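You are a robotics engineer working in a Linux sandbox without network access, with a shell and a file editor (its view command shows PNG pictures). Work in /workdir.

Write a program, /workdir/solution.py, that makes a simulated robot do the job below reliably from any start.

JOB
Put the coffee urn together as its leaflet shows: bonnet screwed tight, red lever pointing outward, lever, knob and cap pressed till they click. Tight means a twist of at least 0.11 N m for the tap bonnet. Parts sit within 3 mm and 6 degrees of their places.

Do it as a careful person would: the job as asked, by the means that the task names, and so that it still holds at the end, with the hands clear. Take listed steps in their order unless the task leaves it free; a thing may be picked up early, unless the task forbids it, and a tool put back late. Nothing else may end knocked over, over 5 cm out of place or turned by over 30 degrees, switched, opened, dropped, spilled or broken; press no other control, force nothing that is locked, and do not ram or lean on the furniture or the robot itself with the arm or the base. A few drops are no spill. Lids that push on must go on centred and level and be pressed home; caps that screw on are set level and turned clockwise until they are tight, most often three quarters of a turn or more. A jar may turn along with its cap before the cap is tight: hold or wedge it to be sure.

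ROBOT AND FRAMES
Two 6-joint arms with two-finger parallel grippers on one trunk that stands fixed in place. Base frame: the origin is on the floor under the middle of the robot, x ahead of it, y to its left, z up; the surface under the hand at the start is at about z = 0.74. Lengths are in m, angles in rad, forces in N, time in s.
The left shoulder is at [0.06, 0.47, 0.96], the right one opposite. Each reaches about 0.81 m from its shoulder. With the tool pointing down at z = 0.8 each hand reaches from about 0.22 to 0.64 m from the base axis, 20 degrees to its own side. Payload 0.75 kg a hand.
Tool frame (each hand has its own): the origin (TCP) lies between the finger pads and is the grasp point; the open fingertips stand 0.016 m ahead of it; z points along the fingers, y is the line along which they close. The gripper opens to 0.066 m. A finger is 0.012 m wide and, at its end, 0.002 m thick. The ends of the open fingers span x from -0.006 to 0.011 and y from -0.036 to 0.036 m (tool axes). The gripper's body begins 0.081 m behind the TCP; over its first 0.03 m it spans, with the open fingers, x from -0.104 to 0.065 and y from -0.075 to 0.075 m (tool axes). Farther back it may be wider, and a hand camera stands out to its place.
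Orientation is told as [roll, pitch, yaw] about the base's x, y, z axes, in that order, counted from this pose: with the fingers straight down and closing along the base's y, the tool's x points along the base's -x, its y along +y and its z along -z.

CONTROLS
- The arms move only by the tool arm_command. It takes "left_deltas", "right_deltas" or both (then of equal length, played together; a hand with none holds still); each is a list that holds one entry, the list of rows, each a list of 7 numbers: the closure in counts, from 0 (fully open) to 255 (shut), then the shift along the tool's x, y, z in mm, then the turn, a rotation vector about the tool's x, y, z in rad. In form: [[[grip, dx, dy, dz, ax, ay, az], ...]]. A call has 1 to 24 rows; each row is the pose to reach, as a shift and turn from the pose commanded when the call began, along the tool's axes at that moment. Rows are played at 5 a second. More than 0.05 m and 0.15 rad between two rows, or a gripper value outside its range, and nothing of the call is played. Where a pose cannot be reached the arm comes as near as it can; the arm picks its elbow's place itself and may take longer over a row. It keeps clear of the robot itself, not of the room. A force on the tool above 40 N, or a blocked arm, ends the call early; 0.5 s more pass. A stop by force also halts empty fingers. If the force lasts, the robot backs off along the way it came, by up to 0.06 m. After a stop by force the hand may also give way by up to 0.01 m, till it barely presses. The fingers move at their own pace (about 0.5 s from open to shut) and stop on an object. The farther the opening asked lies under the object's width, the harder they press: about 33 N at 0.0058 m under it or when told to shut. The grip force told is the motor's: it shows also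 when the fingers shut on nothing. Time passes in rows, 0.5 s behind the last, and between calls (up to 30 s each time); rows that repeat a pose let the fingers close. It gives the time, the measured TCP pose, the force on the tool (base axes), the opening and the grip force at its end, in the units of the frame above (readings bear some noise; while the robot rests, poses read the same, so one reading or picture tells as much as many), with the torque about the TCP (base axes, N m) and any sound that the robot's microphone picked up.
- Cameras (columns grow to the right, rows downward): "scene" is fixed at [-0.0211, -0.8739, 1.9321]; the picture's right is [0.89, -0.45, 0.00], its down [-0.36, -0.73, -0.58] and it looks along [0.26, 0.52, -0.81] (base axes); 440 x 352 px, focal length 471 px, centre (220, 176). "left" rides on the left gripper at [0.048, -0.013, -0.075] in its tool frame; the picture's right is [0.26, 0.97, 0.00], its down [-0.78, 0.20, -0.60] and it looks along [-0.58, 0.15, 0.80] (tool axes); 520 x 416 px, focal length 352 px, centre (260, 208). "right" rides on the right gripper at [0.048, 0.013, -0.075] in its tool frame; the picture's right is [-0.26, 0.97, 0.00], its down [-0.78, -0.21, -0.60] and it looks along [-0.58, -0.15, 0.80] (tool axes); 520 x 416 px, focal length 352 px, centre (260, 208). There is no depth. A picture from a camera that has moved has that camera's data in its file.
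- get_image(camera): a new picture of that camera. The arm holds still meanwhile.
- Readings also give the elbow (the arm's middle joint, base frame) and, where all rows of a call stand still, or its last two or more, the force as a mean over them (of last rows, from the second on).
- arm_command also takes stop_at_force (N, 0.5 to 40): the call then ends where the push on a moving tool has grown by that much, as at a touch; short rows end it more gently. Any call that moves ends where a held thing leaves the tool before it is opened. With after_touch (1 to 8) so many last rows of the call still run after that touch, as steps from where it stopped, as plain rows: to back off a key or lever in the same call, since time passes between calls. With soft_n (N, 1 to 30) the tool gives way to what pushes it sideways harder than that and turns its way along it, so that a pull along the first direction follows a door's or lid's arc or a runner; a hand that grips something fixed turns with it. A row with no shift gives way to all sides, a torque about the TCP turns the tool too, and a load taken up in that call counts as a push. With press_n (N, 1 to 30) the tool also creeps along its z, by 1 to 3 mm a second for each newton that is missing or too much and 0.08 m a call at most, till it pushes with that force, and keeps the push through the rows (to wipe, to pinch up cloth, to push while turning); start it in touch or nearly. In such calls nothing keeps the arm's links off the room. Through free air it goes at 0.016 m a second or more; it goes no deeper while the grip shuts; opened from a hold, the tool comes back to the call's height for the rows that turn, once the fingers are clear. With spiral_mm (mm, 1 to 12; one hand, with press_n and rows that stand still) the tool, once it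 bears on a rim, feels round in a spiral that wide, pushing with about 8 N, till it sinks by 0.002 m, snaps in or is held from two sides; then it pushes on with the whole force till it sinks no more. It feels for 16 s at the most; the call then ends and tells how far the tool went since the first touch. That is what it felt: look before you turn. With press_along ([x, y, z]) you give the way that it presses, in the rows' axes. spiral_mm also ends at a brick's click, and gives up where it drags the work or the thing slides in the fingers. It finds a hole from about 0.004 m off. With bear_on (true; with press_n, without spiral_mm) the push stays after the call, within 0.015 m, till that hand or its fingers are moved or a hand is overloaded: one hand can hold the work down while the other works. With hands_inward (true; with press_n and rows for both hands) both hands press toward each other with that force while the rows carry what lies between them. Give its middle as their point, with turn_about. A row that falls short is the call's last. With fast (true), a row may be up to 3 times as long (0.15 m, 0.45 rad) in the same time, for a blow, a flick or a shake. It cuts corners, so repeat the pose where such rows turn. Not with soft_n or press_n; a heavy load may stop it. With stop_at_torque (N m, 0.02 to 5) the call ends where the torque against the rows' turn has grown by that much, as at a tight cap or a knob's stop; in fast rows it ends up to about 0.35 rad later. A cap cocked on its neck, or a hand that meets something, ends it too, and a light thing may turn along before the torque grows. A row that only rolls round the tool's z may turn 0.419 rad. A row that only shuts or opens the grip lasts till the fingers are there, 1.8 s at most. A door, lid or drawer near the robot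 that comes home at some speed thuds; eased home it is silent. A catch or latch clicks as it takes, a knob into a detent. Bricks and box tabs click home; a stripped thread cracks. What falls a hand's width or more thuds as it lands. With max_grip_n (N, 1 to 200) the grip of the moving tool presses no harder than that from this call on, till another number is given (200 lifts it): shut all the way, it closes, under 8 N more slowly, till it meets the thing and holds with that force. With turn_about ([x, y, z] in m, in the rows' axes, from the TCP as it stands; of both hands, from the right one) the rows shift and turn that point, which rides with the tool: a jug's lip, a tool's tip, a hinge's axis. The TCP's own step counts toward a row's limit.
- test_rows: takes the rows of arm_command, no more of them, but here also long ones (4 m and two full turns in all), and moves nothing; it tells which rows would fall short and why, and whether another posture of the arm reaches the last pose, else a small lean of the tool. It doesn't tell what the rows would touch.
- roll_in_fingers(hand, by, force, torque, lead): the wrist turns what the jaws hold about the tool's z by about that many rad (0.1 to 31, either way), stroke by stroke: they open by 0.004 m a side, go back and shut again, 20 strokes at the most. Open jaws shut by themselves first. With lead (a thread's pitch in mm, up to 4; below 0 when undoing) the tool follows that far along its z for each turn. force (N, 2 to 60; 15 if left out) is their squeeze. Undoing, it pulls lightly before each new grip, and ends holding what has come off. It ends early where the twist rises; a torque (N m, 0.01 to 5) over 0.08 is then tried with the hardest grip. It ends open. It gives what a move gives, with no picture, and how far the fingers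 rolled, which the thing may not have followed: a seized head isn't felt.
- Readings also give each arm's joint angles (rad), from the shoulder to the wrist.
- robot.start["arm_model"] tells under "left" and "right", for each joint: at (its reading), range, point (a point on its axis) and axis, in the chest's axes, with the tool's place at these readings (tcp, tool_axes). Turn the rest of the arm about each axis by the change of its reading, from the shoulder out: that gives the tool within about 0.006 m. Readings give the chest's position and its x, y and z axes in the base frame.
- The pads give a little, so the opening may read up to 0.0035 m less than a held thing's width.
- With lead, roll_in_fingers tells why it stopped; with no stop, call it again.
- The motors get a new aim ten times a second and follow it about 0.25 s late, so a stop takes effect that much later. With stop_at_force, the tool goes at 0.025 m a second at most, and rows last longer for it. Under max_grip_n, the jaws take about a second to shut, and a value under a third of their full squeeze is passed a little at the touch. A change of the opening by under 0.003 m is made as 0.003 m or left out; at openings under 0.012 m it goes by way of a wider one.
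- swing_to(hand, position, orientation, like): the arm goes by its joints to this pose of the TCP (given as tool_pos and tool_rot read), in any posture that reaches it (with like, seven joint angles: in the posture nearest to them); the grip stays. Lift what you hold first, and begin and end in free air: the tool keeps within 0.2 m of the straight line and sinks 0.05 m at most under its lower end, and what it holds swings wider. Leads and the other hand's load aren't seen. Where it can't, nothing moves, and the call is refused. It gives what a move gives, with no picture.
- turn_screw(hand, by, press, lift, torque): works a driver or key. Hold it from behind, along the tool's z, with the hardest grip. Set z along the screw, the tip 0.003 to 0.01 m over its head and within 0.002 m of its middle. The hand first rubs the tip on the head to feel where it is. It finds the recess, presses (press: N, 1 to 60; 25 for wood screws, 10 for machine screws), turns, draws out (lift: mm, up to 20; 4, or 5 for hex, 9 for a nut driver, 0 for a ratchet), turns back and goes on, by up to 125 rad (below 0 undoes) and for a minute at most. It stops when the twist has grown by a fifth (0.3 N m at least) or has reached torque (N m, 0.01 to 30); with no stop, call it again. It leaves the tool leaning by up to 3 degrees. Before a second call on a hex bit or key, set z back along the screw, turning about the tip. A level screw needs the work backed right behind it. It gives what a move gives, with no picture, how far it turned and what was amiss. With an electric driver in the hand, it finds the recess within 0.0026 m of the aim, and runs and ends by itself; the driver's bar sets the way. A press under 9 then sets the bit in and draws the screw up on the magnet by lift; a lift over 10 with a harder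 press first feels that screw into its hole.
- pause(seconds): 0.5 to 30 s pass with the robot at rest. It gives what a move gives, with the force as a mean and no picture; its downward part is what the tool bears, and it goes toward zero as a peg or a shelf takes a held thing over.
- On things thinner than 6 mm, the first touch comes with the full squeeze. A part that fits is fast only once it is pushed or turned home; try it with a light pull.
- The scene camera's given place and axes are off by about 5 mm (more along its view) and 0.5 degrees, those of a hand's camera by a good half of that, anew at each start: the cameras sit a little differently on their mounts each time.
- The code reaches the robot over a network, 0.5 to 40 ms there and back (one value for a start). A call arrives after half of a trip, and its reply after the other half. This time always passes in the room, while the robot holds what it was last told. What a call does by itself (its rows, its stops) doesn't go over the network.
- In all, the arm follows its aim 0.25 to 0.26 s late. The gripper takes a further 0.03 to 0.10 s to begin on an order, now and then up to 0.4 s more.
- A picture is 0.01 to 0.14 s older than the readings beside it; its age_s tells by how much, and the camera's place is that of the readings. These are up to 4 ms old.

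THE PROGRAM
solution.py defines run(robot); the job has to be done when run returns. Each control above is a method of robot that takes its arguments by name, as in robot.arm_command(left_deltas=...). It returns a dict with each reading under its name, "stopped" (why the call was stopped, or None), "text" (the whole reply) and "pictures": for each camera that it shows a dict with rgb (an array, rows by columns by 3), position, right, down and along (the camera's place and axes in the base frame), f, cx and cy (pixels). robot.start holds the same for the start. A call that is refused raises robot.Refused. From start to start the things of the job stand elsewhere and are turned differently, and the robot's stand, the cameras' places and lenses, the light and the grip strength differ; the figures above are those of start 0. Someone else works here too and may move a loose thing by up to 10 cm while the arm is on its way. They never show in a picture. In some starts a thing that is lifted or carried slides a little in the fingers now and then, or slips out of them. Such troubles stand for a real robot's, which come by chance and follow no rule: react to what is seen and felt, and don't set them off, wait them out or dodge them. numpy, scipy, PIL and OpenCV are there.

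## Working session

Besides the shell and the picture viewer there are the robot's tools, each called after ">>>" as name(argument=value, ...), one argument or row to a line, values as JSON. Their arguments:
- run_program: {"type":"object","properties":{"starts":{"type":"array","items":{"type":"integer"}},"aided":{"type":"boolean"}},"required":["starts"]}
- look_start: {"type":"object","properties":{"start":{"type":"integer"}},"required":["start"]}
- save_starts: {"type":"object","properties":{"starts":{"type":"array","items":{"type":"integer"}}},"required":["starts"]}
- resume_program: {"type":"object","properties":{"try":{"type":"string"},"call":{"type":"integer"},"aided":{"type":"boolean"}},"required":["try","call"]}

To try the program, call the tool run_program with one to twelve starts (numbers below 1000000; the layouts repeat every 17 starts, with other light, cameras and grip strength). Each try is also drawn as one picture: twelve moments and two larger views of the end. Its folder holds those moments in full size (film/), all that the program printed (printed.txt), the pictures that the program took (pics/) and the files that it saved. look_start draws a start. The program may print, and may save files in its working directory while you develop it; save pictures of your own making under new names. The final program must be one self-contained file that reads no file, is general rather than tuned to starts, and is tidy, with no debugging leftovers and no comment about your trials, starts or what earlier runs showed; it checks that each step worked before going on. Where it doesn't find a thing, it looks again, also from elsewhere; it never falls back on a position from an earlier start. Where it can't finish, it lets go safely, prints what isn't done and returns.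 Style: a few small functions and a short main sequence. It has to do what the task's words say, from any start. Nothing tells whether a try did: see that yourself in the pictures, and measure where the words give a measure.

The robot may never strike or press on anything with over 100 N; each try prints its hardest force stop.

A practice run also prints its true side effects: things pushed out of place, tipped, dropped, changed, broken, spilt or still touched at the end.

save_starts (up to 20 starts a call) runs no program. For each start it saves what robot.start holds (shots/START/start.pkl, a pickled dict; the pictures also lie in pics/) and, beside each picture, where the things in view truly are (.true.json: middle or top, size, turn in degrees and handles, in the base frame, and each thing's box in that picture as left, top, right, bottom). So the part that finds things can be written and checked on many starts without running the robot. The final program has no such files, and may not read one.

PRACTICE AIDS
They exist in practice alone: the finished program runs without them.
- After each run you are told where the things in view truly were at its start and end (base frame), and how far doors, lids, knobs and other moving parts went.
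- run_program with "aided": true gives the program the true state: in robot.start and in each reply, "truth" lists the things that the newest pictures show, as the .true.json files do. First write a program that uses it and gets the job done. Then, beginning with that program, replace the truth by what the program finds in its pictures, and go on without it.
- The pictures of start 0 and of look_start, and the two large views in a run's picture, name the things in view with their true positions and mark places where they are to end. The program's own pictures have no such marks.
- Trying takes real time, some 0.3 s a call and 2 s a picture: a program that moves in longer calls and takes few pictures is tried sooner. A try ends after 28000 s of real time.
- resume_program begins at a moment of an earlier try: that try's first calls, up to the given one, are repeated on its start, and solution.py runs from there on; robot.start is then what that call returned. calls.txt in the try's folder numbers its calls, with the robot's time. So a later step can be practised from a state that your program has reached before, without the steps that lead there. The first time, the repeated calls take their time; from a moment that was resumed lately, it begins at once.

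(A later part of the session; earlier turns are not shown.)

```bash
cd /workdir; cat src/c_model.py src/d_arm.py
```

```text
# ------------------------------------------------------------------ shapes

class Lathe:
    """A solid of revolution, given by (radius, height) corners in mm, standing at (x, y)."""

    def __init__(self, corners, at=(0, 0)):
        self.corners = np.array(corners, float).reshape(-1, 2) * MM
        self.origin = Pose(np.r_[at, 0] * MM)
        self.radius, self.top = self.corners.max(0)

    def outline(self, eye, step):
        """Points and tangents of the creases and of the silhouette seen from the eye."""
        pieces, facing = [], bearing(eye)
        for r, z in self.corners[self.corners[:, 0] > 0]:
            a = facing + np.linspace(0, 2 * np.pi, int(np.clip(2 * np.pi * r / step, 10, 120)), endpoint=False)
            pieces.append(np.c_[r * np.cos(a), r * np.sin(a), z + 0 * a, -np.sin(a), np.cos(a), 0 * a])
        for (r0, z0), (r1, z1) in zip(self.corners, self.corners[1:]):
            if z1 - z0 > 0.002:
                cosine = (r0 + (r1 - r0) * (eye[2] - z0) / (z1 - z0)) / (norm(eye[:2]) + 1e-9)
                for a in facing + np.arccos(cosine) * np.array([-1, 1]) if abs(cosine) < 1 else ():
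                    ends = [[(r + 3e-5) * np.cos(a), (r + 3e-5) * np.sin(a), z] for r, z in ((r0, z0), (r1, z1))]
                    pieces.append(segment(*np.array(ends), step))
        return np.vstack(pieces)

    def hides(self, points, eye):
        rays = unit(eye - points)
        (r0, z0), (dr, dz) = self.corners[:-1].T, np.diff(self.corners, axis=0).T
        (x, y, z), (dx, dy, dh) = points.T[:, :, None], rays.T[:, :, None] + 1e-9
        flat = dz == 0
        t = (z0 - z) / dh
        r = np.hypot(x + t * dx, y + t * dy)
        hit = flat & (t > 4e-4) & ((r - r0) * (r - r0 - dr) <= 0)
        dz = np.where(flat, 1, dz)
        g, h = r0 + dr / dz * (z - z0), dr / dz * dh
        a, b, c = dx**2 + dy**2 - h**2 + 1e-12, x * dx + y * dy - g * h, x**2 + y**2 - g**2
        discriminant = b * b - a * c
        for sign in (-1, 1):
            t = (sign * np.sqrt(np.abs(discriminant)) - b) / a
            hit |= ~flat & (discriminant > 1e-12) & (t > 4e-4) & (np.abs((z + t * dh - z0) / dz - 0.5) <= 0.5)
        return hit.any(1)

    def distance(self, points, slim):
        """Its hollows count as free only for the points marked as slim."""
        r, z = norm(points[:, :2])[:, None], points[:, 2:]
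        low, high = np.minimum(self.corners[:-1], self.corners[1:]), np.maximum(self.corners[:-1], self.corners[1:])
        inner = np.where(slim[:, None] & (low[:, 0] > 0), low[:, 0], -1)
        gaps = np.maximum(np.maximum(r - high[:, 0], inner - r), np.maximum(z - high[:, 1], -z))
        return gaps.min(1)


class Box:
    """A block between two corners in mm, turned by an angle about the vertical."""

    def __init__(self, low, high, angle=0):
        low, high = np.array(low) * MM, np.array(high) * MM
        self.half, self.origin = (high - low) / 2, Pose(R=rot_z(angle)) @ Pose((low + high) / 2)
        self.radius, self.top = norm(self.half[:2]), high[2]

    def outline(self, eye, step):
        corners = np.array(list(itertools.product((-1, 1), repeat=3)))
        return np.vstack([segment(a * self.half, b * self.half, step)
                          for a, b in itertools.combinations(corners, 2) if (a != b).sum() == 1])

    def hides(self, points, eye):
        rays = unit(eye - points) + 1e-9
        enter, leave = ((sign * np.sign(rays) * (self.half - 1e-4) - points) / rays for sign in (-1, 1))
        return leave.min(1) > np.maximum(enter.max(1), 0)

    def distance(self, points, slim):
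        return (np.abs(points) - self.half).max(1)


def segment(a, b, step):
    count = int(np.clip(norm(b - a) / step, 1, 40))
    return np.c_[a + (b - a) * (np.arange(count)[:, None] + 0.5) / count, np.tile(unit(b - a), (count, 1))]


def peg(x, y, radius, top):
    return Lathe([0, 0, radius, 0, radius, top, 0, top], (x, y))


TAP, GAUGE, POT = (133, 0), (0, 124), (0, 0)
SHAPES = {
    "pot": [Lathe([0, 5, 85.7, 5, 85.7, 26, 80, 27, 80, 174.5, 77.2, 174.5, 77.2, 38, 0, 38])],
    "handles": [Box((78, -21.5, 147), (101.5, 21.5, 155.5), angle) for angle in np.radians([-40, 140])],
    "tap": [Lathe([0, 19.5, 5, 19.5, 5, 33, 13.8, 34, 13.8, 71, 10.4, 71, 8.9, 69.5, 8.9, 46, 0, 46], TAP)],
    "gauge": [Lathe([0, 34.5, 13.8, 34.5, 13.8, 58.3, 11.8, 58.3, 10.4, 57, 10.4, 46, 0, 46], GAUGE)],
    "plunger": [Lathe([0, 0, 7, 0, 8.5, 1.5, 8.5, 27, 11.7, 27, 11.7, 29.3, 3.4, 29.3, 3.4, 65, 0, 65])],
    "spring": [Lathe([4.4, 0, 6.2, 0, 6.2, 16.3, 4.4, 16.3, 4.4, 0])],
    "bonnet": [Lathe([0, 19, 14.5, 19, 14.5, 0, 18.3, 0, 18.3, 33.6, 5.9, 33.6, 4.2, 31.8, 4.2, 20, 0, 20])],
    "lever": [Lathe([0, 0, 9, 0, 9, 19.8, 0, 19.8]), Box((6.5, -6.5, 9), (41, 6.5, 17.9))],
    "seal": [Lathe([6.3, 1.3, 7.6, 0, 8.7, 0, 10, 1.3, 10, 25.2, 8.7, 26.5, 7.6, 26.5, 6.3, 25.2, 6.3, 1.3])],
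    "tube": [Lathe([0, 0, 6, 0, 6, 31, 6, 46, 6, 61, 6, 76, 6, 91, 6, 122, 0, 122])],
    "cap": [Lathe([0, 12, 6.3, 12, 6.3, 0, 10, 0, 10, 13, 10, 15.5, 8.5, 17, 0, 17])],
    "pump": [Lathe([0, 0, 22, 0, 24.8, 3.6, 6, 16.6, 6, 66, 11, 66, 11, 68.5, 6, 68.5, 6, 144, 4.5, 145.7, 0, 145.7])],
    "basket": [Lathe([0, 0, 55, 0, 55, 47.4, 52.3, 47.4, 52.3, 3.6, 9.8, 3.6, 9.8, 45.5, 6.5, 45.5, 6.5, 1, 0, 1])],
    "spreader": [Lathe([0, 0, 57, 0, 57, 3, 11.7, 3, 11.7, 19, 6.6, 19, 6.6, 1, 0, 1])],
    "lid": [Lathe([0, 0, 75, 0, 75, 9, 83.4, 9, 83.4, 10.5, 20, 23.4, 20, 38.4, 14.1, 38.4, 14.1, 20.5, 0, 20.5])],
    "knob": [Lathe([0, 0, 13, 0, 13, 11, 18, 12.5, 18, 25, 13, 29.4, 0, 29.4])],
    "right tray": [peg(35, -85, 9.6, 29), peg(-29.5, 80.5, 12, 18)],
}
TRAY_RIM = [Box((-163, -133, 0), (163, 133, 4))] + [Box((x - 3, -133, 0), (x + 3, 133, 12.5)) for x in (-160, 160)] \
    + [Box((-163, y - 3, 0), (163, y + 3, 12.5)) for y in (-130, 130)]
FITTINGS = {
    "pot": [Box((78, -7, 36), (125, 7, 58), angle) for angle in (0, np.pi / 2)],
    "right tray": TRAY_RIM + [peg(-30.5, 15.5, 4, 14), peg(-92, 78.5, 4, 14), Box((-127, 69, 0), (-120, 88, 15))],
    "left tray": TRAY_RIM + [Box((-126, y - 4, 0), (-55, y + 4, 12)) for y in (-80.5, 0)],
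}
GLASS = ("tube", "knob")


class Body:
    """A thing of known shape, with its pose and the uncertainty of that pose. It may carry further pieces."""

    def __init__(self, name, pose, pieces=None):
        self.name, self.pose = name, pose
        self.pieces = pieces or {name: Pose()}
        self.covariance = spread(3 * MM, 2 * MM, 0.02, 0.03)
        self.pinch = np.zeros(3)  # the direction in which it is squashed; its square is the share lost

    @property
    def fallen(self):
        return self.pose.lean > 1

    def solids(self, *catalogues):
        for name, place in self.pieces.items():
            for catalogue in catalogues:
                for solid in catalogue.get(name, ()):
                    yield name, solid, self.pose @ place @ solid.origin

    def outline(self):
        return np.vstack([frame.out(solid.outline(UP + 1, 0.008)[:, :3]) for _, solid, frame in self.solids(SHAPES)])

    def only(self, names):
        return Body(self.name, self.pose, {name: place for name, place in self.pieces.items() if name in names})

    def edges(self, view, others=(), gap=2.5):
        """Visible points of the outline with their tangents, about `gap` pixels apart."""
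        eye, outlines = view.camera.p, []
        screens = [entry for body in (self, *others) if norm(body.pose.p - self.pose.p) < 0.3 for entry in body.solids(SHAPES)]
        for name, solid, frame in self.solids(SHAPES):
            outline = solid.outline(frame.into(eye), gap * norm(frame.p - eye) / view.f)
            outline = np.c_[frame.out(outline[:, :3]), outline[:, 3:] @ frame.R.T]
            for other, screen, place in screens:
                if other == name or other not in GLASS:
                    outline = outline[~screen.hides(place.into(outline[:, :3]), place.into(eye))]
            outlines.append(outline)
        (points, tangents), pinch = np.hsplit(np.vstack(outlines), 2), self.pose.R @ self.pinch
        return points - np.outer((points - self.pose.p) @ pinch, pinch), tangents


def spread(sideways, height, lean, turn):
    return np.diag(np.square([sideways, sideways, height, lean, lean, turn]))


# ----------------------------------------------------------------- fitting

CAMERA_DOUBT = spread(0.15 * MM, 0.15 * MM, 0, 0)


def outline_match(view, pixels, normals):
    """How well outlines, given along the leading axes, show in the picture: from 0 to 1."""
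    shown, strength = view.shows(pixels), view.edge_strength(pixels, normals)
    return (shown * strength / (strength + 4)).sum(-1) / (shown.sum(-1) + 6)


def image_motion(view, points, normals):
    """Pixels that points move along their normals for each metre of shift."""
    local = view.camera.into(points)
    return (np.c_[normals, -(normals * local[:, :2]).sum(1) / local[:, 2]] * view.f / local[:, 2:]) @ view.camera.R.T


def shown_edges(body, view, others):
    points, tangents = body.edges(view, others)
    pixels, normals = view.normals(points, tangents)
    shown = view.shows(pixels)
    return points[shown], pixels[shown], normals[shown]


def match(body, views, others=()):
    outlines = [(view, *shown_edges(body, view, [other for other in others if other is not body])[1:]) for view in views]
    return np.average([outline_match(*entry) for entry in outlines], weights=[len(entry[1]) + 1 for entry in outlines])


def best_shift(body, views, others):
    """The shift, within the body's uncertainty, at which its outline shows best."""
    outlines = [(view, *shown_edges(body, view, others)) for view in views]
    outlines = [entry for entry in outlines if len(entry[1]) >= 12]
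    if not outlines:
        return None
    variances, axes = np.linalg.eigh(body.covariance[:3, :3])
    pixel = min(np.median(norm(points - view.camera.p)) / view.f for view, points, _, _ in outlines)
    step = max(1.5 * pixel, 0.3 * variances.prod() ** (1 / 6))
    grid = np.array(list(itertools.product(*(step * np.arange(-n, n + 1) for n in 3 * np.sqrt(variances) // step))))
    unlikely = (grid**2 / variances).sum(1)
    shifts, score = grid[unlikely < 10] @ axes.T, -0.005 * unlikely[unlikely < 10]
    for view, points, _, normals in outlines:
        some = slice(None, None, 1 + len(points) // 140)
        score += outline_match(view, view.pixels(points[some] + shifts[:, None]), normals[some]) / len(outlines)
    return shifts[score.argmax()]


def refit(body, views, others=()):
    """Updates the body's pose from pictures. Returns how well its outline shows in them, or 0 when it is out of view."""
    others = [other for other in others if other is not body]
    prior, certainty = body.pose, np.linalg.inv(body.covariance)
    shift = best_shift(body, views, others)
    if shift is None:
        return 0.0
    body.pose = prior + shift
    for reach in (7, 5, 4, 3, 2, 2):
        information, pull = certainty.copy(), certainty @ body.pose.twist_to(prior)
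        for view in views:
            points, pixels, normals = shown_edges(body, view, others)
            distance, weight = view.nearest_edges(pixels, normals, reach)
            weight *= 60 / (weight.sum() + 60)
            motion = image_motion(view, points, normals)
            rows = np.c_[motion, np.cross(points - body.pose.p, motion)]
            evidence = rows.T @ (rows * weight[:, None])
            doubt = np.linalg.inv(np.eye(6) + evidence @ CAMERA_DOUBT)
            information += doubt @ evidence
            pull += doubt @ rows.T @ (weight * distance)
        body.pose = body.pose.nudged(np.linalg.solve(information, pull))
    body.covariance = np.linalg.inv((information + information.T) / 2)
    return match(body, views, others)


def refit_among(body, views, others, guesses, convincing=0.55):
    """Refits from guesses (pose, uncertainty, handicap) until one is convincing, and keeps the best."""
    fits = []
    for body.pose, body.covariance, handicap in guesses:
        fits.append((refit(body, views, others) - handicap, body.pose))
        score, body.pose = max(fits, key=lambda fit: fit[0])
        if len(fits) > 1 and score > convincing:
            break


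# --------------------------------------------------------------------- arm

class Arm:
    """One arm with its gripper and camera. Poses are those of the real tool, in the base frame."""

    def __init__(self, robot, name):
        self.robot, self.name, self.side = robot, name, 1 if name == "left" else -1
        self.zero, self.shift, self.mount = np.zeros(6), np.zeros(3), nominal_mount(self.side)
        self.table_colour = None
        self.grip, self.trim = 0, np.zeros(6)
        self.held = self.in_hand = self.taken_from = None
        self.clicked = self.steadying = False
        self.take(robot.start)
        self.aim, self.aim_is_exact = self.order(self.q), False

    def take(self, reply):
        turn = Rotation.from_euler("xyz", reply[f"{self.name}_tool_rot"]).as_matrix()
        read = Pose(reply[f"{self.name}_tool_pos"], turn @ FINGERS_DOWN)
        self.q = inverse(self.side, read, np.delete(reply[f"{self.name}_joint angles"], 2))
        self.width, self.reply = reply[f"{self.name}_gripper_width"], reply
        self.clicked |= any(word in reply["text"] for word in ("snap", "click"))
        if self.held:
            self.held.pose = self.pose @ self.in_hand

    @property
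    def pose(self):
        return self.pose_at(self.q)

    def pose_at(self, q):
        return forward(self.side, q + self.zero) + self.shift

    def joints(self, pose, like=np.zeros(6)):
        return inverse(self.side, pose + -self.shift, like) - self.zero

    def look(self):
        return View(self, self.robot.get_image(camera=self.name)["pictures"][self.name])

    def order(self, q, travel=0.0, wrench=np.zeros(6)):
        """The aim that brings the soft joints to q after this travel, while the tool exerts the wrench."""
        sag, friction = sag_and_friction(self.side, q)
        bending = jacobian(self.side, q).T @ wrench / JOINT_STIFFNESS
        return q - sag + friction * np.clip(travel / 0.001, -1, 1) + bending + self.trim

    def play(self, aims, **options):
        """Sends the joint aims as rows, with more rows put in where they lie far apart."""
        poses = [forward(self.side, self.aim)]
        for aim in aims:
            poses += line(poses[-1], forward(self.side, aim), 0.04, 0.13)
        for first in range(0, len(poses) - 1, 24):
            rows = [Pose().twist_to(poses[first].inv() @ pose) / [MM, MM, MM, 1, 1, 1] for pose in poses[first + 1:first + 25]]
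            self.take(self.robot.arm_command(**{f"{self.name}_deltas": [[[self.grip, *row.tolist()] for row in rows]]}, **options))
            if self.reply["stopped"] or "short by" in self.reply["text"]:
                self.aim, self.aim_is_exact = self.order(self.q), False
                return
        self.aim = aims[-1]

    def check(self):
        stopped = self.reply["stopped"] or ""
        if self.held and (self.width < 0.003 or "left the tool" in stopped):
            name, self.held = self.held.name, None
            raise Trouble(f"the {name} slipped out of the fingers")
        if stopped:
            raise Trouble(f"the {self.name} arm was stopped: {stopped}")

    def ease(self):
        """Stops pushing."""
        self.play([(self.aim + self.order(self.q)) / 2, self.order(self.q)])

    def glide(self, *goals):
        """Moves the tool in straight lines and leaves the joints at ease."""
        poses, q, aims = [self.pose], self.q, []
        for goal in goals:
            poses += line(poses[-1], goal, 0.02, 0.1)
        for pose in poses[1:]:
            before, q = q, self.joints(pose, q)
            aims.append(self.order(q, q - before))
        self.play(aims + aims[-1:] * 2 + [self.order(q)])
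        self.check()
        return self.q - q

    def settle(self, goal, tolerance=0.0008):
        """Moves through free air until the readings agree with the goal."""
        for _ in range(4):
            self.trim = np.clip(self.trim - 0.25 * self.glide(goal), -0.005, 0.005)
            error = self.pose.twist_to(goal)
            if norm(error[:3] * [1, 1, 0.6]) < tolerance and norm(error[3:]) < 0.012:
                break

    def jump(self, aim):
        """Sends the arm to its aim by the joints. Unlike rows, this does not count from the last command."""
        pose = forward(self.side, aim)
        angles = Rotation.from_matrix(pose.R @ FINGERS_DOWN).as_euler("xyz")
        with contextlib.suppress(self.robot.Refused):
            self.take(self.robot.swing_to(hand=self.name, position=pose.p.tolist(), orientation=angles.tolist(),
                                          like=np.insert(aim, 2, 0).tolist()))
            self.aim_is_exact = not self.reply["stopped"]
            self.aim = aim if self.aim_is_exact else self.order(self.q)
            self.check()

    def swing(self, q):
        """Goes to q with all joints moving evenly: in gentle rows, unless the wrist has to pass through its straight position."""
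        self.trim *= 0.5
        aim = self.order(q, q - self.q)
        if min(q[4] * np.sign(self.q[4]), abs(self.q[4])) < 0.3:
            self.jump(aim)
        elif not self.aim_is_exact:
            self.jump(self.order(self.q))
        if self.aim is not aim:
            rows = 3 + int(max(np.abs(aim - self.aim).max() / 0.08, norm(self.pose_at(q).p - self.pose.p) / 0.028))
            self.play(self.aim + np.outer(np.sin(np.linspace(0, np.pi / 2, rows)[1:])**2, aim - self.aim))
            self.check()
        if np.abs(self.q - q).max() > 0.1:
            self.jump(aim)
        if np.abs(self.q - q).max() > 0.1:
            raise Trouble(f"the {self.name} arm did not get where it should")

    def open(self, width=0.066):
        grip = int(np.clip(255 * (1 - width / 0.066), 0, 255))
        if grip != self.grip:
            self.grip = grip
            self.play([self.order(self.q)])

    def close(self, force):
        self.grip, aim = 255, self.order(self.q)
        for _ in range(6):
            self.play([aim] * 4, max_grip_n=force)
            if self.reply[f"{self.name}_grasp_force"] > 0.6 * min(force, 20):
                break


def line(start, end, step, turn):
    """Evenly spaced poses after start, up to end."""
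    twist = start.twist_to(end)
    count = 1 + int(max(norm(twist[:3]) / step, norm(twist[3:]) / turn))
    return [start.nudged(twist * k / count) for k in range(1, count + 1)]
```

```bash
cd /workdir; cat src/e_plan.py src/f_find.py
```

```text
# ---------------------------------------------------------------- planning

@dataclass
class Fit:
    """How a part is held and where it goes. Lengths in mm, heights above the table, forces in N."""
    site: tuple       # place of its axis on the urn
    guides: tuple     # the pieces whose outline shows that place
    arrive: float     # height of its underside as it comes in
    entry: float      # ... as it begins to engage
    seat: float       # ... when it is home
    hold: float       # height of the fingertips on the part
    width: float      # its width there
    squeeze: float
    drop: float = 0   # how far it may slide home by itself
    press: float = 5  # the hardest push while it is held
    search: float = 2.2  # how far around its place it is tried when it catches
    reach: float = 3  # how far level fingers would reach past its axis
    offset: float = 0  # where it is gripped lengthwise, the middle of the grip
    keyed: bool = False

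    def at(self, height):
        return Pose(np.r_[self.site, height] * MM)


FITS = {
    "plunger": Fit(TAP, ("tap",), 105, 71, 46, 44, 6.8, 25),
    "spring": Fit(TAP, ("plunger", "tap"), 140, 111, 75.5, 6.5, 12.4, 8, drop=6),
    "bonnet": Fit(TAP, ("plunger", "tap"), 137, 111, 64, 14, 36.6, 20, drop=6, reach=11),
    "lever": Fit(TAP, ("plunger", "bonnet"), 140, 111, 99, 7, 18, 40, press=26, keyed=True),
    "seal": Fit(GAUGE, ("gauge",), 90, 58.3, 46, 19, 20, 6, press=25),
    "tube": Fit(GAUGE, ("seal", "gauge"), 100, 72.5, 46, 78, 12, 25, press=7),
    "cap": Fit(GAUGE, ("tube", "seal"), 195, 168, 156, 6.5, 20, 35, press=12),
    "pump": Fit(POT, ("pot",), 192, 46, 38, 129, 12, 30, search=4.5),
    "basket": Fit(POT, ("pump",), 208, 184, 108, 33, 19.6, 40, drop=10),
    "spreader": Fit(POT, ("pump", "basket"), 208, 184, 156, 10, 23.4, 30, drop=3),
    "lid": Fit(POT, ("pot", "pump", "spreader"), 205, 176, 166.5, 30, 40, 40, search=3.5),
    "knob": Fit(POT, ("lid",), 230, 205.5, 197, 16.5, 36, 40, press=22),
}
CLICKING = ("lever", "cap", "knob")
REVERSIBLE = ("spring", "seal", "tube")
HANDLE = np.array([70.5, -59.1, 155.5]) * MM
TILTS = np.radians([*range(-165, -60, 15), *range(-60, 61, 10), *range(75, 181, 15)])
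HEADINGS = np.radians(np.arange(0, 360, 15))
FINGERTIP = np.array([0.0025, 0, 0.016])
SCREW_STROKE = 0.45
TIGHT = 0.11  # N m


def box_surface(low, high):
    points = np.array(list(itertools.product(*(np.linspace(a, b, 2 + (b - a) // 15) for a, b in zip(low, high)))))
    return points[((points == low) | (points == high)).any(1)] * MM


HOUSING = np.vstack([box_surface((-25, -77, -100), (25, 77, -77)), box_surface((40, -30, -95), (68, 30, -72)),
                     box_surface((-108, -30, -140), (-25, 30, -88))])
FINGER = np.vstack([np.linspace(tip, root, 9) for tip, root in [
    ((-2, 0, 16), (-25, 3, -55)), ((7.5, 0, 16), (28, 3, -55)), ((-2, 2, 16), (-25, 25, -55)),
    ((7.5, 2, 16), (28, 25, -55)), ((2.5, 2, 16), (2, 25, -55))]] + [box_surface((-30, 3, -72), (36, 28, -55)) / MM]) * MM


class Obstacles:
    """The table, the robot's platform, the leaflet's side of the table and some bodies."""

    def __init__(self, bodies):
        self.solids = [(solid, frame) for body in bodies for _, solid, frame in body.solids(SHAPES, FITTINGS)]
        self.centres = np.reshape([frame.p for _, frame in self.solids], (-1, 3))
        self.reach = np.array([solid.radius + solid.top * np.sin(frame.lean) for solid, frame in self.solids]) + 0.06
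        self.tops = np.array([frame.p[2] + solid.top + solid.radius * np.sin(frame.lean) for solid, frame in self.solids]) + 0.06

    def distance(self, points, slim_count=0):
        """So many of the first points may reach into hollow things."""
        (x, y, z), slim = points.T, np.arange(len(points)) < slim_count
        platform = np.maximum(x - 0.172, z - 0.818)
        columns = np.maximum(np.hypot(x - 0.06, np.abs(y) - 0.47) - 0.08, z - 0.99)
        leaflet = np.max([0.66 + 0.6 * (z - TABLE) - x, np.abs(y) - 0.38, z - 1.01], 0)
        gaps = np.min([z - TABLE, platform, columns, leaflet], 0)
        near = (np.hypot(x - self.centres[:, :1], y - self.centres[:, 1:2]) < self.reach[:, None]) & (z < self.tops[:, None])
        for k in np.flatnonzero(near.any(1)):
            solid, frame = self.solids[k]
            gaps[near[k]] = np.minimum(gaps[near[k]], solid.distance(frame.into(points[near[k]]), slim[near[k]]))
        return gaps

    def gaps(self, arm, q, width, load=np.zeros((0, 3)), reaching_in=False):
        """Distances of points on the hand, its load and the forearm, with how far each lies behind the fingertips."""
        tool, elbow = arm.pose_at(q), links(arm.side, q)[2][2]
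        finger = FINGER + [0, width / 2, 0]
        hand = np.r_[finger, finger * [1, -1, 1], HOUSING, load]
        wrist = tool.p - 0.2 * tool.axis
        limbs = np.r_[np.linspace(tool.p - 0.12 * tool.axis, wrist, 4), np.linspace(wrist, elbow, 9)]
        gaps = self.distance(np.r_[tool.out(hand), limbs], 2 * len(finger) * reaching_in)
        gaps[len(hand):] -= 0.04
        return gaps, np.r_[0.016 - hand[:, 2], [0.1] * len(limbs)]

    def room(self, arm, q, width):
        """The hand's clearance as a multiple of what it needs."""
        gaps, behind = self.gaps(arm, q, width, reaching_in=True)
        return (gaps / np.clip(0.0012 + 0.06 * behind, 0, 0.006)).min()


def grasp_on(fit, heading, tilt):
    """The tool's pose in the frame of the part that it holds. Leaning fingers reach a little past its axis."""
    tips = [fit.offset, 0, fit.hold] + fit.reach * np.sin(tilt) * rot_z(heading)[:, 0]
    return hand_pose(tips * MM, heading, tilt) @ Pose(-FINGERTIP)


def stand_off(hand, share=1.0):
    return hand + share * (0.02 * UP - 0.045 * hand.axis)


def opening(fit):
    return (fit.width + 16) * MM


def strain(arm, poses, width, obstacles):
    """A cost for working at these poses: endless where the arm cannot reach them or would touch something."""
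    first, angles = arm.joints(poses[0]), []
    for pose in poses:
        angles.append(arm.joints(pose, first))
        if joint_room(angles[-1]) < 0 or angles[-1][4] * first[4] < 0 or np.abs(angles[-1] - first).max() > 1.1:
            return np.inf
    room = np.inf
    for q in angles:
        room = min(room, obstacles.room(arm, q, width))
        if room < 1:
            return np.inf
    return 1.5 * np.exp(-min(map(joint_room, angles)) / 0.12) + 4 / room**3 + 0.25 * first[3]**2 + 0.04 * first[5]**2


def lifting(hand):
    return [stand_off(hand, 0.5), stand_off(hand), hand + 0.04 * UP]


def strain_tables(arms, fit, pose, bodies, passes=lifting):
    """For each arm, the strain of each tilt and heading for a part at this pose; passes(hand) lists where else the hand has to go."""
    tables = {arm: np.full((len(TILTS), len(HEADINGS)), np.inf) for arm in arms}
    obstacles, others = Obstacles(bodies), Obstacles([body for body in bodies if body.pose is not pose])
    for (i, tilt), (j, heading), arm in itertools.product(enumerate(TILTS), enumerate(HEADINGS), arms):
        hand = pose @ grasp_on(fit, heading, tilt)
        possible = hand.axis[2] < -0.4 and abs(fit.offset * np.cos(heading)) < 1
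        cost = strain(arm, [hand, *passes(hand)], opening(fit), obstacles) if possible else np.inf
        if cost < np.inf:
            closing = min(others.room(arm, arm.joints(hand), (fit.width + play) * MM) for play in (0, 8))
            slant = np.arctan2(-hand.R[2, 0], -hand.R[2, 2])
            tables[arm][i, j] = cost + 0.8 * (slant - 0.2)**2 + (1 / closing**3 if closing > 1 else np.inf)
    return tables


@dataclass
class Route:
    """One arm's way of taking a part and of holding it over its goal, where it is turned by `turn`."""
    cost: float
    arm: Arm
    fit: Fit
    grasp: Pose
    turn: float
    spot: Pose = None


def best_route(fit, takes, puts):
    routes = []
    for arm in takes:
        total = takes[arm][:, :, None] + puts[arm][:, None, :] + np.where(np.eye(len(HEADINGS)), 0, np.inf if fit.keyed else 0)
        i, j, k = np.unravel_index(total.argmin(), total.shape)
        routes.append(Route(total.min(), arm, fit, grasp_on(fit, HEADINGS[j], TILTS[i]), HEADINGS[k] - HEADINGS[j]))
    return min(routes, key=lambda route: route.cost)


def ground(bodies, low, high, step):
    """A grid of places on the table and on the trays among these bodies."""
    x, y = np.mgrid[low[0]:high[0]:step, low[1]:high[1]:step].reshape(2, -1)
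    places = np.c_[x, y, np.full(len(x), TABLE)]
    for tray in (body for body in bodies if "tray" in body.name):
        places[outside_tray(tray.pose, places) < -0.005, 2] += 0.004
    return places


def free_spots(part, urn, bodies):
    """Places with room for the part and free air above it, those in front of the urn first."""
    solid, obstacles = SHAPES[part.name][0], Obstacles([body for body in bodies if body is not part])
    reach = max(0.045, solid.radius + 0.012, part.fallen * (solid.top / 2 + 0.02))
    column = np.array([rot_z(angle)[:, 0] * radius + height * UP for angle in HEADINGS
                       for radius in np.linspace(0.01, reach, 7) for height in (0.006, 0.05, 0.11, 0.15)])
    spots = []
    for spot in sorted(ground(bodies, (0.26, -0.5), (0.55, 0.5), 0.02), key=lambda spot: norm(spot - urn.pose.p + [0.22, 0, 0])):
        if all(norm(spot - other) > 0.07 for other in spots) and obstacles.distance(spot + column).min() > 0.002:
            spots.append(spot)
            yield spot


def resting(name, R):
    """A part in this attitude on a flat surface, the middle of its axis over the origin."""
    middle = R[:, 2] * SHAPES[name][0].top / 2
    return Pose([-middle[0], -middle[1], -Body(name, Pose(R=R)).outline()[:, 2].min()], R)


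def attitudes(name, kind, yaws=HEADINGS):
    """The ways in which a part may rest standing, lying or inverted."""
    if name == "lever":
        leans = {"standing": [(0.26, 0), (0, 0)], "lying": [(np.pi / 2, 1.51), (np.pi / 2, -1.51)], "inverted": [(3.08, 0)]}[kind]
    elif kind == "lying":
        leans = [({"plunger": 1.45, "pump": 1.71}.get(name, np.pi / 2), 0)]
    elif kind == "standing" or name in ("bonnet", "cap", "knob"):
        leans, yaws = [(np.pi * (kind == "inverted"), 0)], yaws[:1]
    else:
        leans = []
    return [resting(name, rot_z(yaw) @ rot_y(lean) @ rot_z(spin)) for lean, spin in leans for yaw in yaws]


def handling(part):
    """How a part is held to be moved about or turned over on the table."""
    fit, top = FITS[part.name], SHAPES[part.name][0].top / MM
    if part.name == "lever" and part.fallen:
        return replace(fit, hold=13, width=50, squeeze=20, reach=1.5, offset=16)
    hold = top - 9 if part.pose.lean > 2.4 else max(fit.hold, min(13.5, top - 4.5))
    return replace(fit, hold=hold, reach=1.5 if part.fallen else fit.reach)


def routes_for(arms, part, urn, bodies):
    """The direct route to the urn and, where that is awkward, routes to spots from which a better one leads there."""
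    name, rest = part.name, [body for body in bodies if body is not part]
    fit, moving = replace(FITS[name], reach=handling(part).reach), handling(part)

    def fitting(hand):
        axis = (urn.pose @ fit.at(0)).p
        strokes = [hand.turned(angle, axis) for angle in (-SCREW_STROKE, SCREW_STROKE) if name == "bonnet"]
        return [stand_off(hand), hand + UP * (fit.arrive - fit.seat - fit.drop) * MM, *strokes]

    def tables(grip, pose):
        return strain_tables(arms, grip, pose, [*rest, Body(name, pose)])

    def relay(spot, there, onward):
        route = best_route(moving, takes, there)
        return replace(route, cost=route.cost + 1 + onward, spot=spot)

    puts = strain_tables(arms, fit, urn.pose @ fit.at(fit.seat + fit.drop), rest, fitting)
    routes = [best_route(fit, tables(fit, part.pose), puts)]
    routes[0].cost += 4 * (part.fallen and name != "tube")
    if routes[0].cost < 3:
        return routes
    takes = tables(moving, part.pose)
    for spot in itertools.islice(free_spots(part, urn, bodies), 4):
        goals = [(puts, 0)] if name == "tube" else []
        uprights = attitudes(name, "standing", [urn.pose.yaw])[:1] if name != "tube" else []
        for pose in [Pose(R=rot_z(yaw)) for yaw in HEADINGS[::3]] if moving.offset else uprights:
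            onward = 3 if moving.offset else best_route(fit, tables(fit, pose + spot), puts).cost
            goals.append((tables(moving, pose + spot), onward))
            routes.append(relay(pose + spot, *goals[-1]))
        for pose in attitudes(name, "lying", HEADINGS[::3]) if part.fallen and min(route.cost for route in routes) > 7 else ():
            there = tables(moving, pose + spot)
            routes.append(relay(pose + spot, there, 2 + min(best_route(moving, there, goal).cost + onward for goal, onward in goals)))
        for pose in attitudes(name, "inverted", HEADINGS[::3]) if part.pose.lean > 2.4 else ():
            routes.append(relay(pose + spot, tables(moving, pose + spot), 15))
    return routes


def plan(arms, part, urn, bodies):
    """The best route for a part. One that lies and is alike at both ends may be taken either way up."""
    poses, options = [part.pose], []
    if part.name in REVERSIBLE and part.fallen:
        poses.append(part.pose @ Pose(UP * SHAPES[part.name][0].top, rot_y(np.pi)))
    for pose in poses:
        part.pose = pose if FITS[part.name].keyed else Pose(pose.p, rot_z(bearing(pose.axis)) @ rot_y(pose.lean))
        options += [(route, part.pose) for route in routes_for(arms, part, urn, bodies)]
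    route, part.pose = min(options, key=lambda option: option[0].cost)
    if route.cost == np.inf:
        raise Trouble(f"there is no way to take the {part.name}")
    return route


def raised(arm, q, rise):
    """The joint angles that hold the hand higher up and, where that is out of reach, nearer to the shoulder."""
    pose = arm.pose_at(q) + rise * UP
    while joint_room(arm.joints(pose, q)) < 0 and norm(pose.p[:2] - shoulder(arm.side)[:2]) > 0.45:
        pose += 0.01 * unit(shoulder(arm.side) - pose.p) * [1, 1, 0]
    return np.clip(arm.joints(pose, q), JOINT_LOW, JOINT_HIGH)


def way_to(arm, end, obstacles):
    """Joint waypoints from where the arm is to the end that keep the hand and its load well clear."""
    load = arm.pose.into(arm.held.outline()) if arm.held else np.zeros((0, 3))

    def gap(q):
        return obstacles.gaps(arm, q, arm.width, load)[0].min()

    ends, ways = np.array([[gap(arm.q)], [gap(end)]]), []
    for rises in sorted(itertools.product((0, 0.06, 0.13, 0.2), repeat=2), key=sum):
        way = [arm.q, *(raised(arm, q, rise) for q, rise in zip((arm.q, end), rises) if rise), end]
        path = np.vstack([np.linspace(a, b, 2 + int(np.abs((b - a) * [2, 2, 1.5, 1, 1, 0.5]).max() / 0.06)) for a, b in zip(way, way[1:])])
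        places = np.array([arm.pose_at(q).p for q in path])
        gaps, away = np.array([gap(q) for q in path]), norm(places - places[[0, -1], None])
        if (gaps > np.minimum((ends - 0.004 + 0.04 * away).min(0), 0.01)).all():
            ways.append(((np.minimum((ends + 0.25 * away).min(0), 0.03) - gaps).max(), way[1:]))
            if ways[-1][0] < 0.002:
                break
    if not ways:
        raise Trouble(f"the {arm.name} arm has no clear way")
    return min(ways, key=lambda entry: entry[0])[1]


# ----------------------------------------------------------------- finding

STEEL, BLACK = (-0.1, 0.06, 0.08), (-1.3, 0.1, 0.06)
RED, RUST, CLEAR = (-1.0, 0.06, 1.1), (-1.3, -0.24, 0.83), (-0.1, 0.1, -0.02)
# Points of each part (mm) with the tints that show there. The parts are looked for in this order.
MARKS = {
    "lid": {(0, 0, 30): (-2.2, 0.22, 0.02), (0, 50, 15): STEEL, (0, -50, 15): STEEL},
    "basket": {(0, 30, 25): STEEL, (0, -30, 25): STEEL},
    "spreader": {(0, 35, 3): STEEL, (0, -35, 3): STEEL},
    "pump": {(0, 0, 5): STEEL},
    "lever": {(0, 0, 14): RED, (32, 0, 14): RED},
    "seal": {(0, 0, 6): RUST, (0, 0, 20): RUST},
    "bonnet": {(0, 0, 14): BLACK},
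    "plunger": {(0, 0, 14): STEEL, (0, 0, 52): BLACK},
    "cap": {(0, 0, 9): STEEL},
    "spring": {(0, 0, 8): (-0.7, 0.12, 0.06)},
    "knob": {(0, 0, 15): CLEAR},
    "tube": {(0, 0, 70): (-0.3, 0.14, -0.03)},
}
GRID = 0.0025


class Search:
    """Looks for parts in a set of views. What has been found hides its pixels from later searches."""

    def __init__(self, views, trays, known=()):
        self.views, self.trays = views, trays
        self.tints = [cv2.blur(view.tints(), (4, 4)) for view in views]
        self.edges = [self.edge_maps(view) for view in views]
        self.open = [view.clear.copy() for view in views]
        self.known = list(trays)
        for body in known:
            self.explain(body)

    @staticmethod
    def edge_maps(view):
        """For eight directions, how clearly an edge runs near each pixel."""
        pixels = np.dstack(np.meshgrid(np.arange(view.rgb.shape[1]), np.arange(view.rgb.shape[0])))
        strengths = [view.edge_strength(pixels, rot_z(k * np.pi / 8)[:2, 0]) for k in range(8)]
        return np.array([cv2.dilate((s / (s + 4)).astype(np.float32), np.ones((3, 3))) for s in strengths])

    def explain(self, body):
        self.known.append(body)
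        for view, mask in zip(self.views, self.open):
            for name, solid, frame in body.solids(SHAPES):
                points = frame.out(solid.outline(frame.into(view.camera.p), 0.005)[:, :3])
                if name != "tube" and view.camera.into(points)[:, 2].min() > 0.02:
                    for part in np.array_split(view.pixels(points[np.argsort(points[:, 2])]), 2 if name == "pump" else 1):
                        cv2.fillConvexPoly(mask, cv2.convexHull(part.round().astype(np.int32)), 0)

    def colour_match(self, marks, attitude, places):
        """For each view and place: whether the marks are in view, and how well their colours agree."""
        points = places[:, None] + attitude.out(np.array(list(marks)) * MM)
        wanted = np.array(list(marks.values()))
        leeway = [0.6, 0.08, 0.035] + np.abs(wanted[:, 2:]) * [0, 0.1, 0.2]
        shown, match = [], []
        for view, tints, mask in zip(self.views, self.tints, self.open):
            pixels = view.pixels(points)
            shown.append(sample(mask, pixels).all((1, 2)))
            match.append(np.exp(-0.3 * (((sample(tints, pixels) - wanted) / leeway)**2).sum(2)).mean(1))
        return np.array(shown), np.array(match)

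    def edge_match(self, body, shifts):
        """For each view and each small shift of the body: how much of its outline is in view, and how well it shows."""
        shown, match = np.zeros((2, len(self.views), len(shifts)))
        for k, (view, maps, mask) in enumerate(zip(self.views, self.edges, self.open)):
            points, tangents = body.edges(view, gap=5)
            pixels, normals = view.normals(points, tangents)
            if view.shows(pixels).any():
                some = slice(None, None, 1 + len(points) // 80)
                u, v = np.clip(view.pixels(points[some] + shifts[:, None]).round().astype(int), 0, np.array(mask.shape[::-1]) - 1).T
                direction = np.round(bearing(normals[some].T) / np.pi * 8).astype(int)[:, None] % 8
                shown[k], match[k] = mask[v, u].mean(0), (mask[v, u] * maps[direction, v, u]).sum(0) / (mask[v, u].sum(0) + 3)
        return shown, match

    def best(self, body, attitudes, places, marks=None):
        """The score and pose of the likeliest place and attitude for the body."""
        trials = []
        for attitude in attitudes:
            colour = np.ones(len(places))
            if marks:
                colour = pooled(*self.colour_match(marks, attitude, places))
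            for tile in tiles(places, colour > 0.35):
                trials.append((colour[tile].max(), attitude, places[tile], colour[tile]))
        scores = [(0.0, None)]
        for _, attitude, spots, colour in sorted(trials, key=lambda trial: -trial[0])[:150]:
            body.pose = attitude + spots.mean(0)
            score = pooled(*self.edge_match(body, spots - spots.mean(0))) * np.sqrt(colour)
            scores.append((score.max(), attitude + spots[score.argmax()]))
        return max(scores, key=lambda entry: entry[0])

    def part(self, name, low, high, kinds):
        body, propped = Body(name, Pose()), UP * (0.008 if name == "spreader" else 0)
        poses = [pose + propped for kind in kinds for pose in attitudes(name, kind)]
        score, body.pose = self.best(body, poses, ground(self.trays, low, high, GRID), MARKS[name])
        return score, body

    def urn(self, pieces, low, high):
        pot = Body("pot", Pose())
        score, pose = self.best(pot, [Pose()], ground([], low, high, GRID)[::2])
        urn = Body("urn", pose, pieces)
        turns = [Pose(R=rot_z(yaw)) for yaw in np.radians(np.arange(120, 240, 1.5))]
        second, urn.pose = self.best(urn.only(("tap", "gauge")), turns, pose.p[None])
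        return min(score, second), urn


def pooled(shown, match):
    """The mean over the views that show a place, with a little doubt where these are few."""
    return (shown * match).sum(0) / (shown.sum(0) + 0.4)


def tiles(places, chosen):
    """The indices of the chosen places, in groups that lie close together."""
    index = np.flatnonzero(chosen)
    keys = (places[index, :2] // 0.05) @ [1, 1000]
    return [index[keys == key] for key in np.unique(keys)]
```

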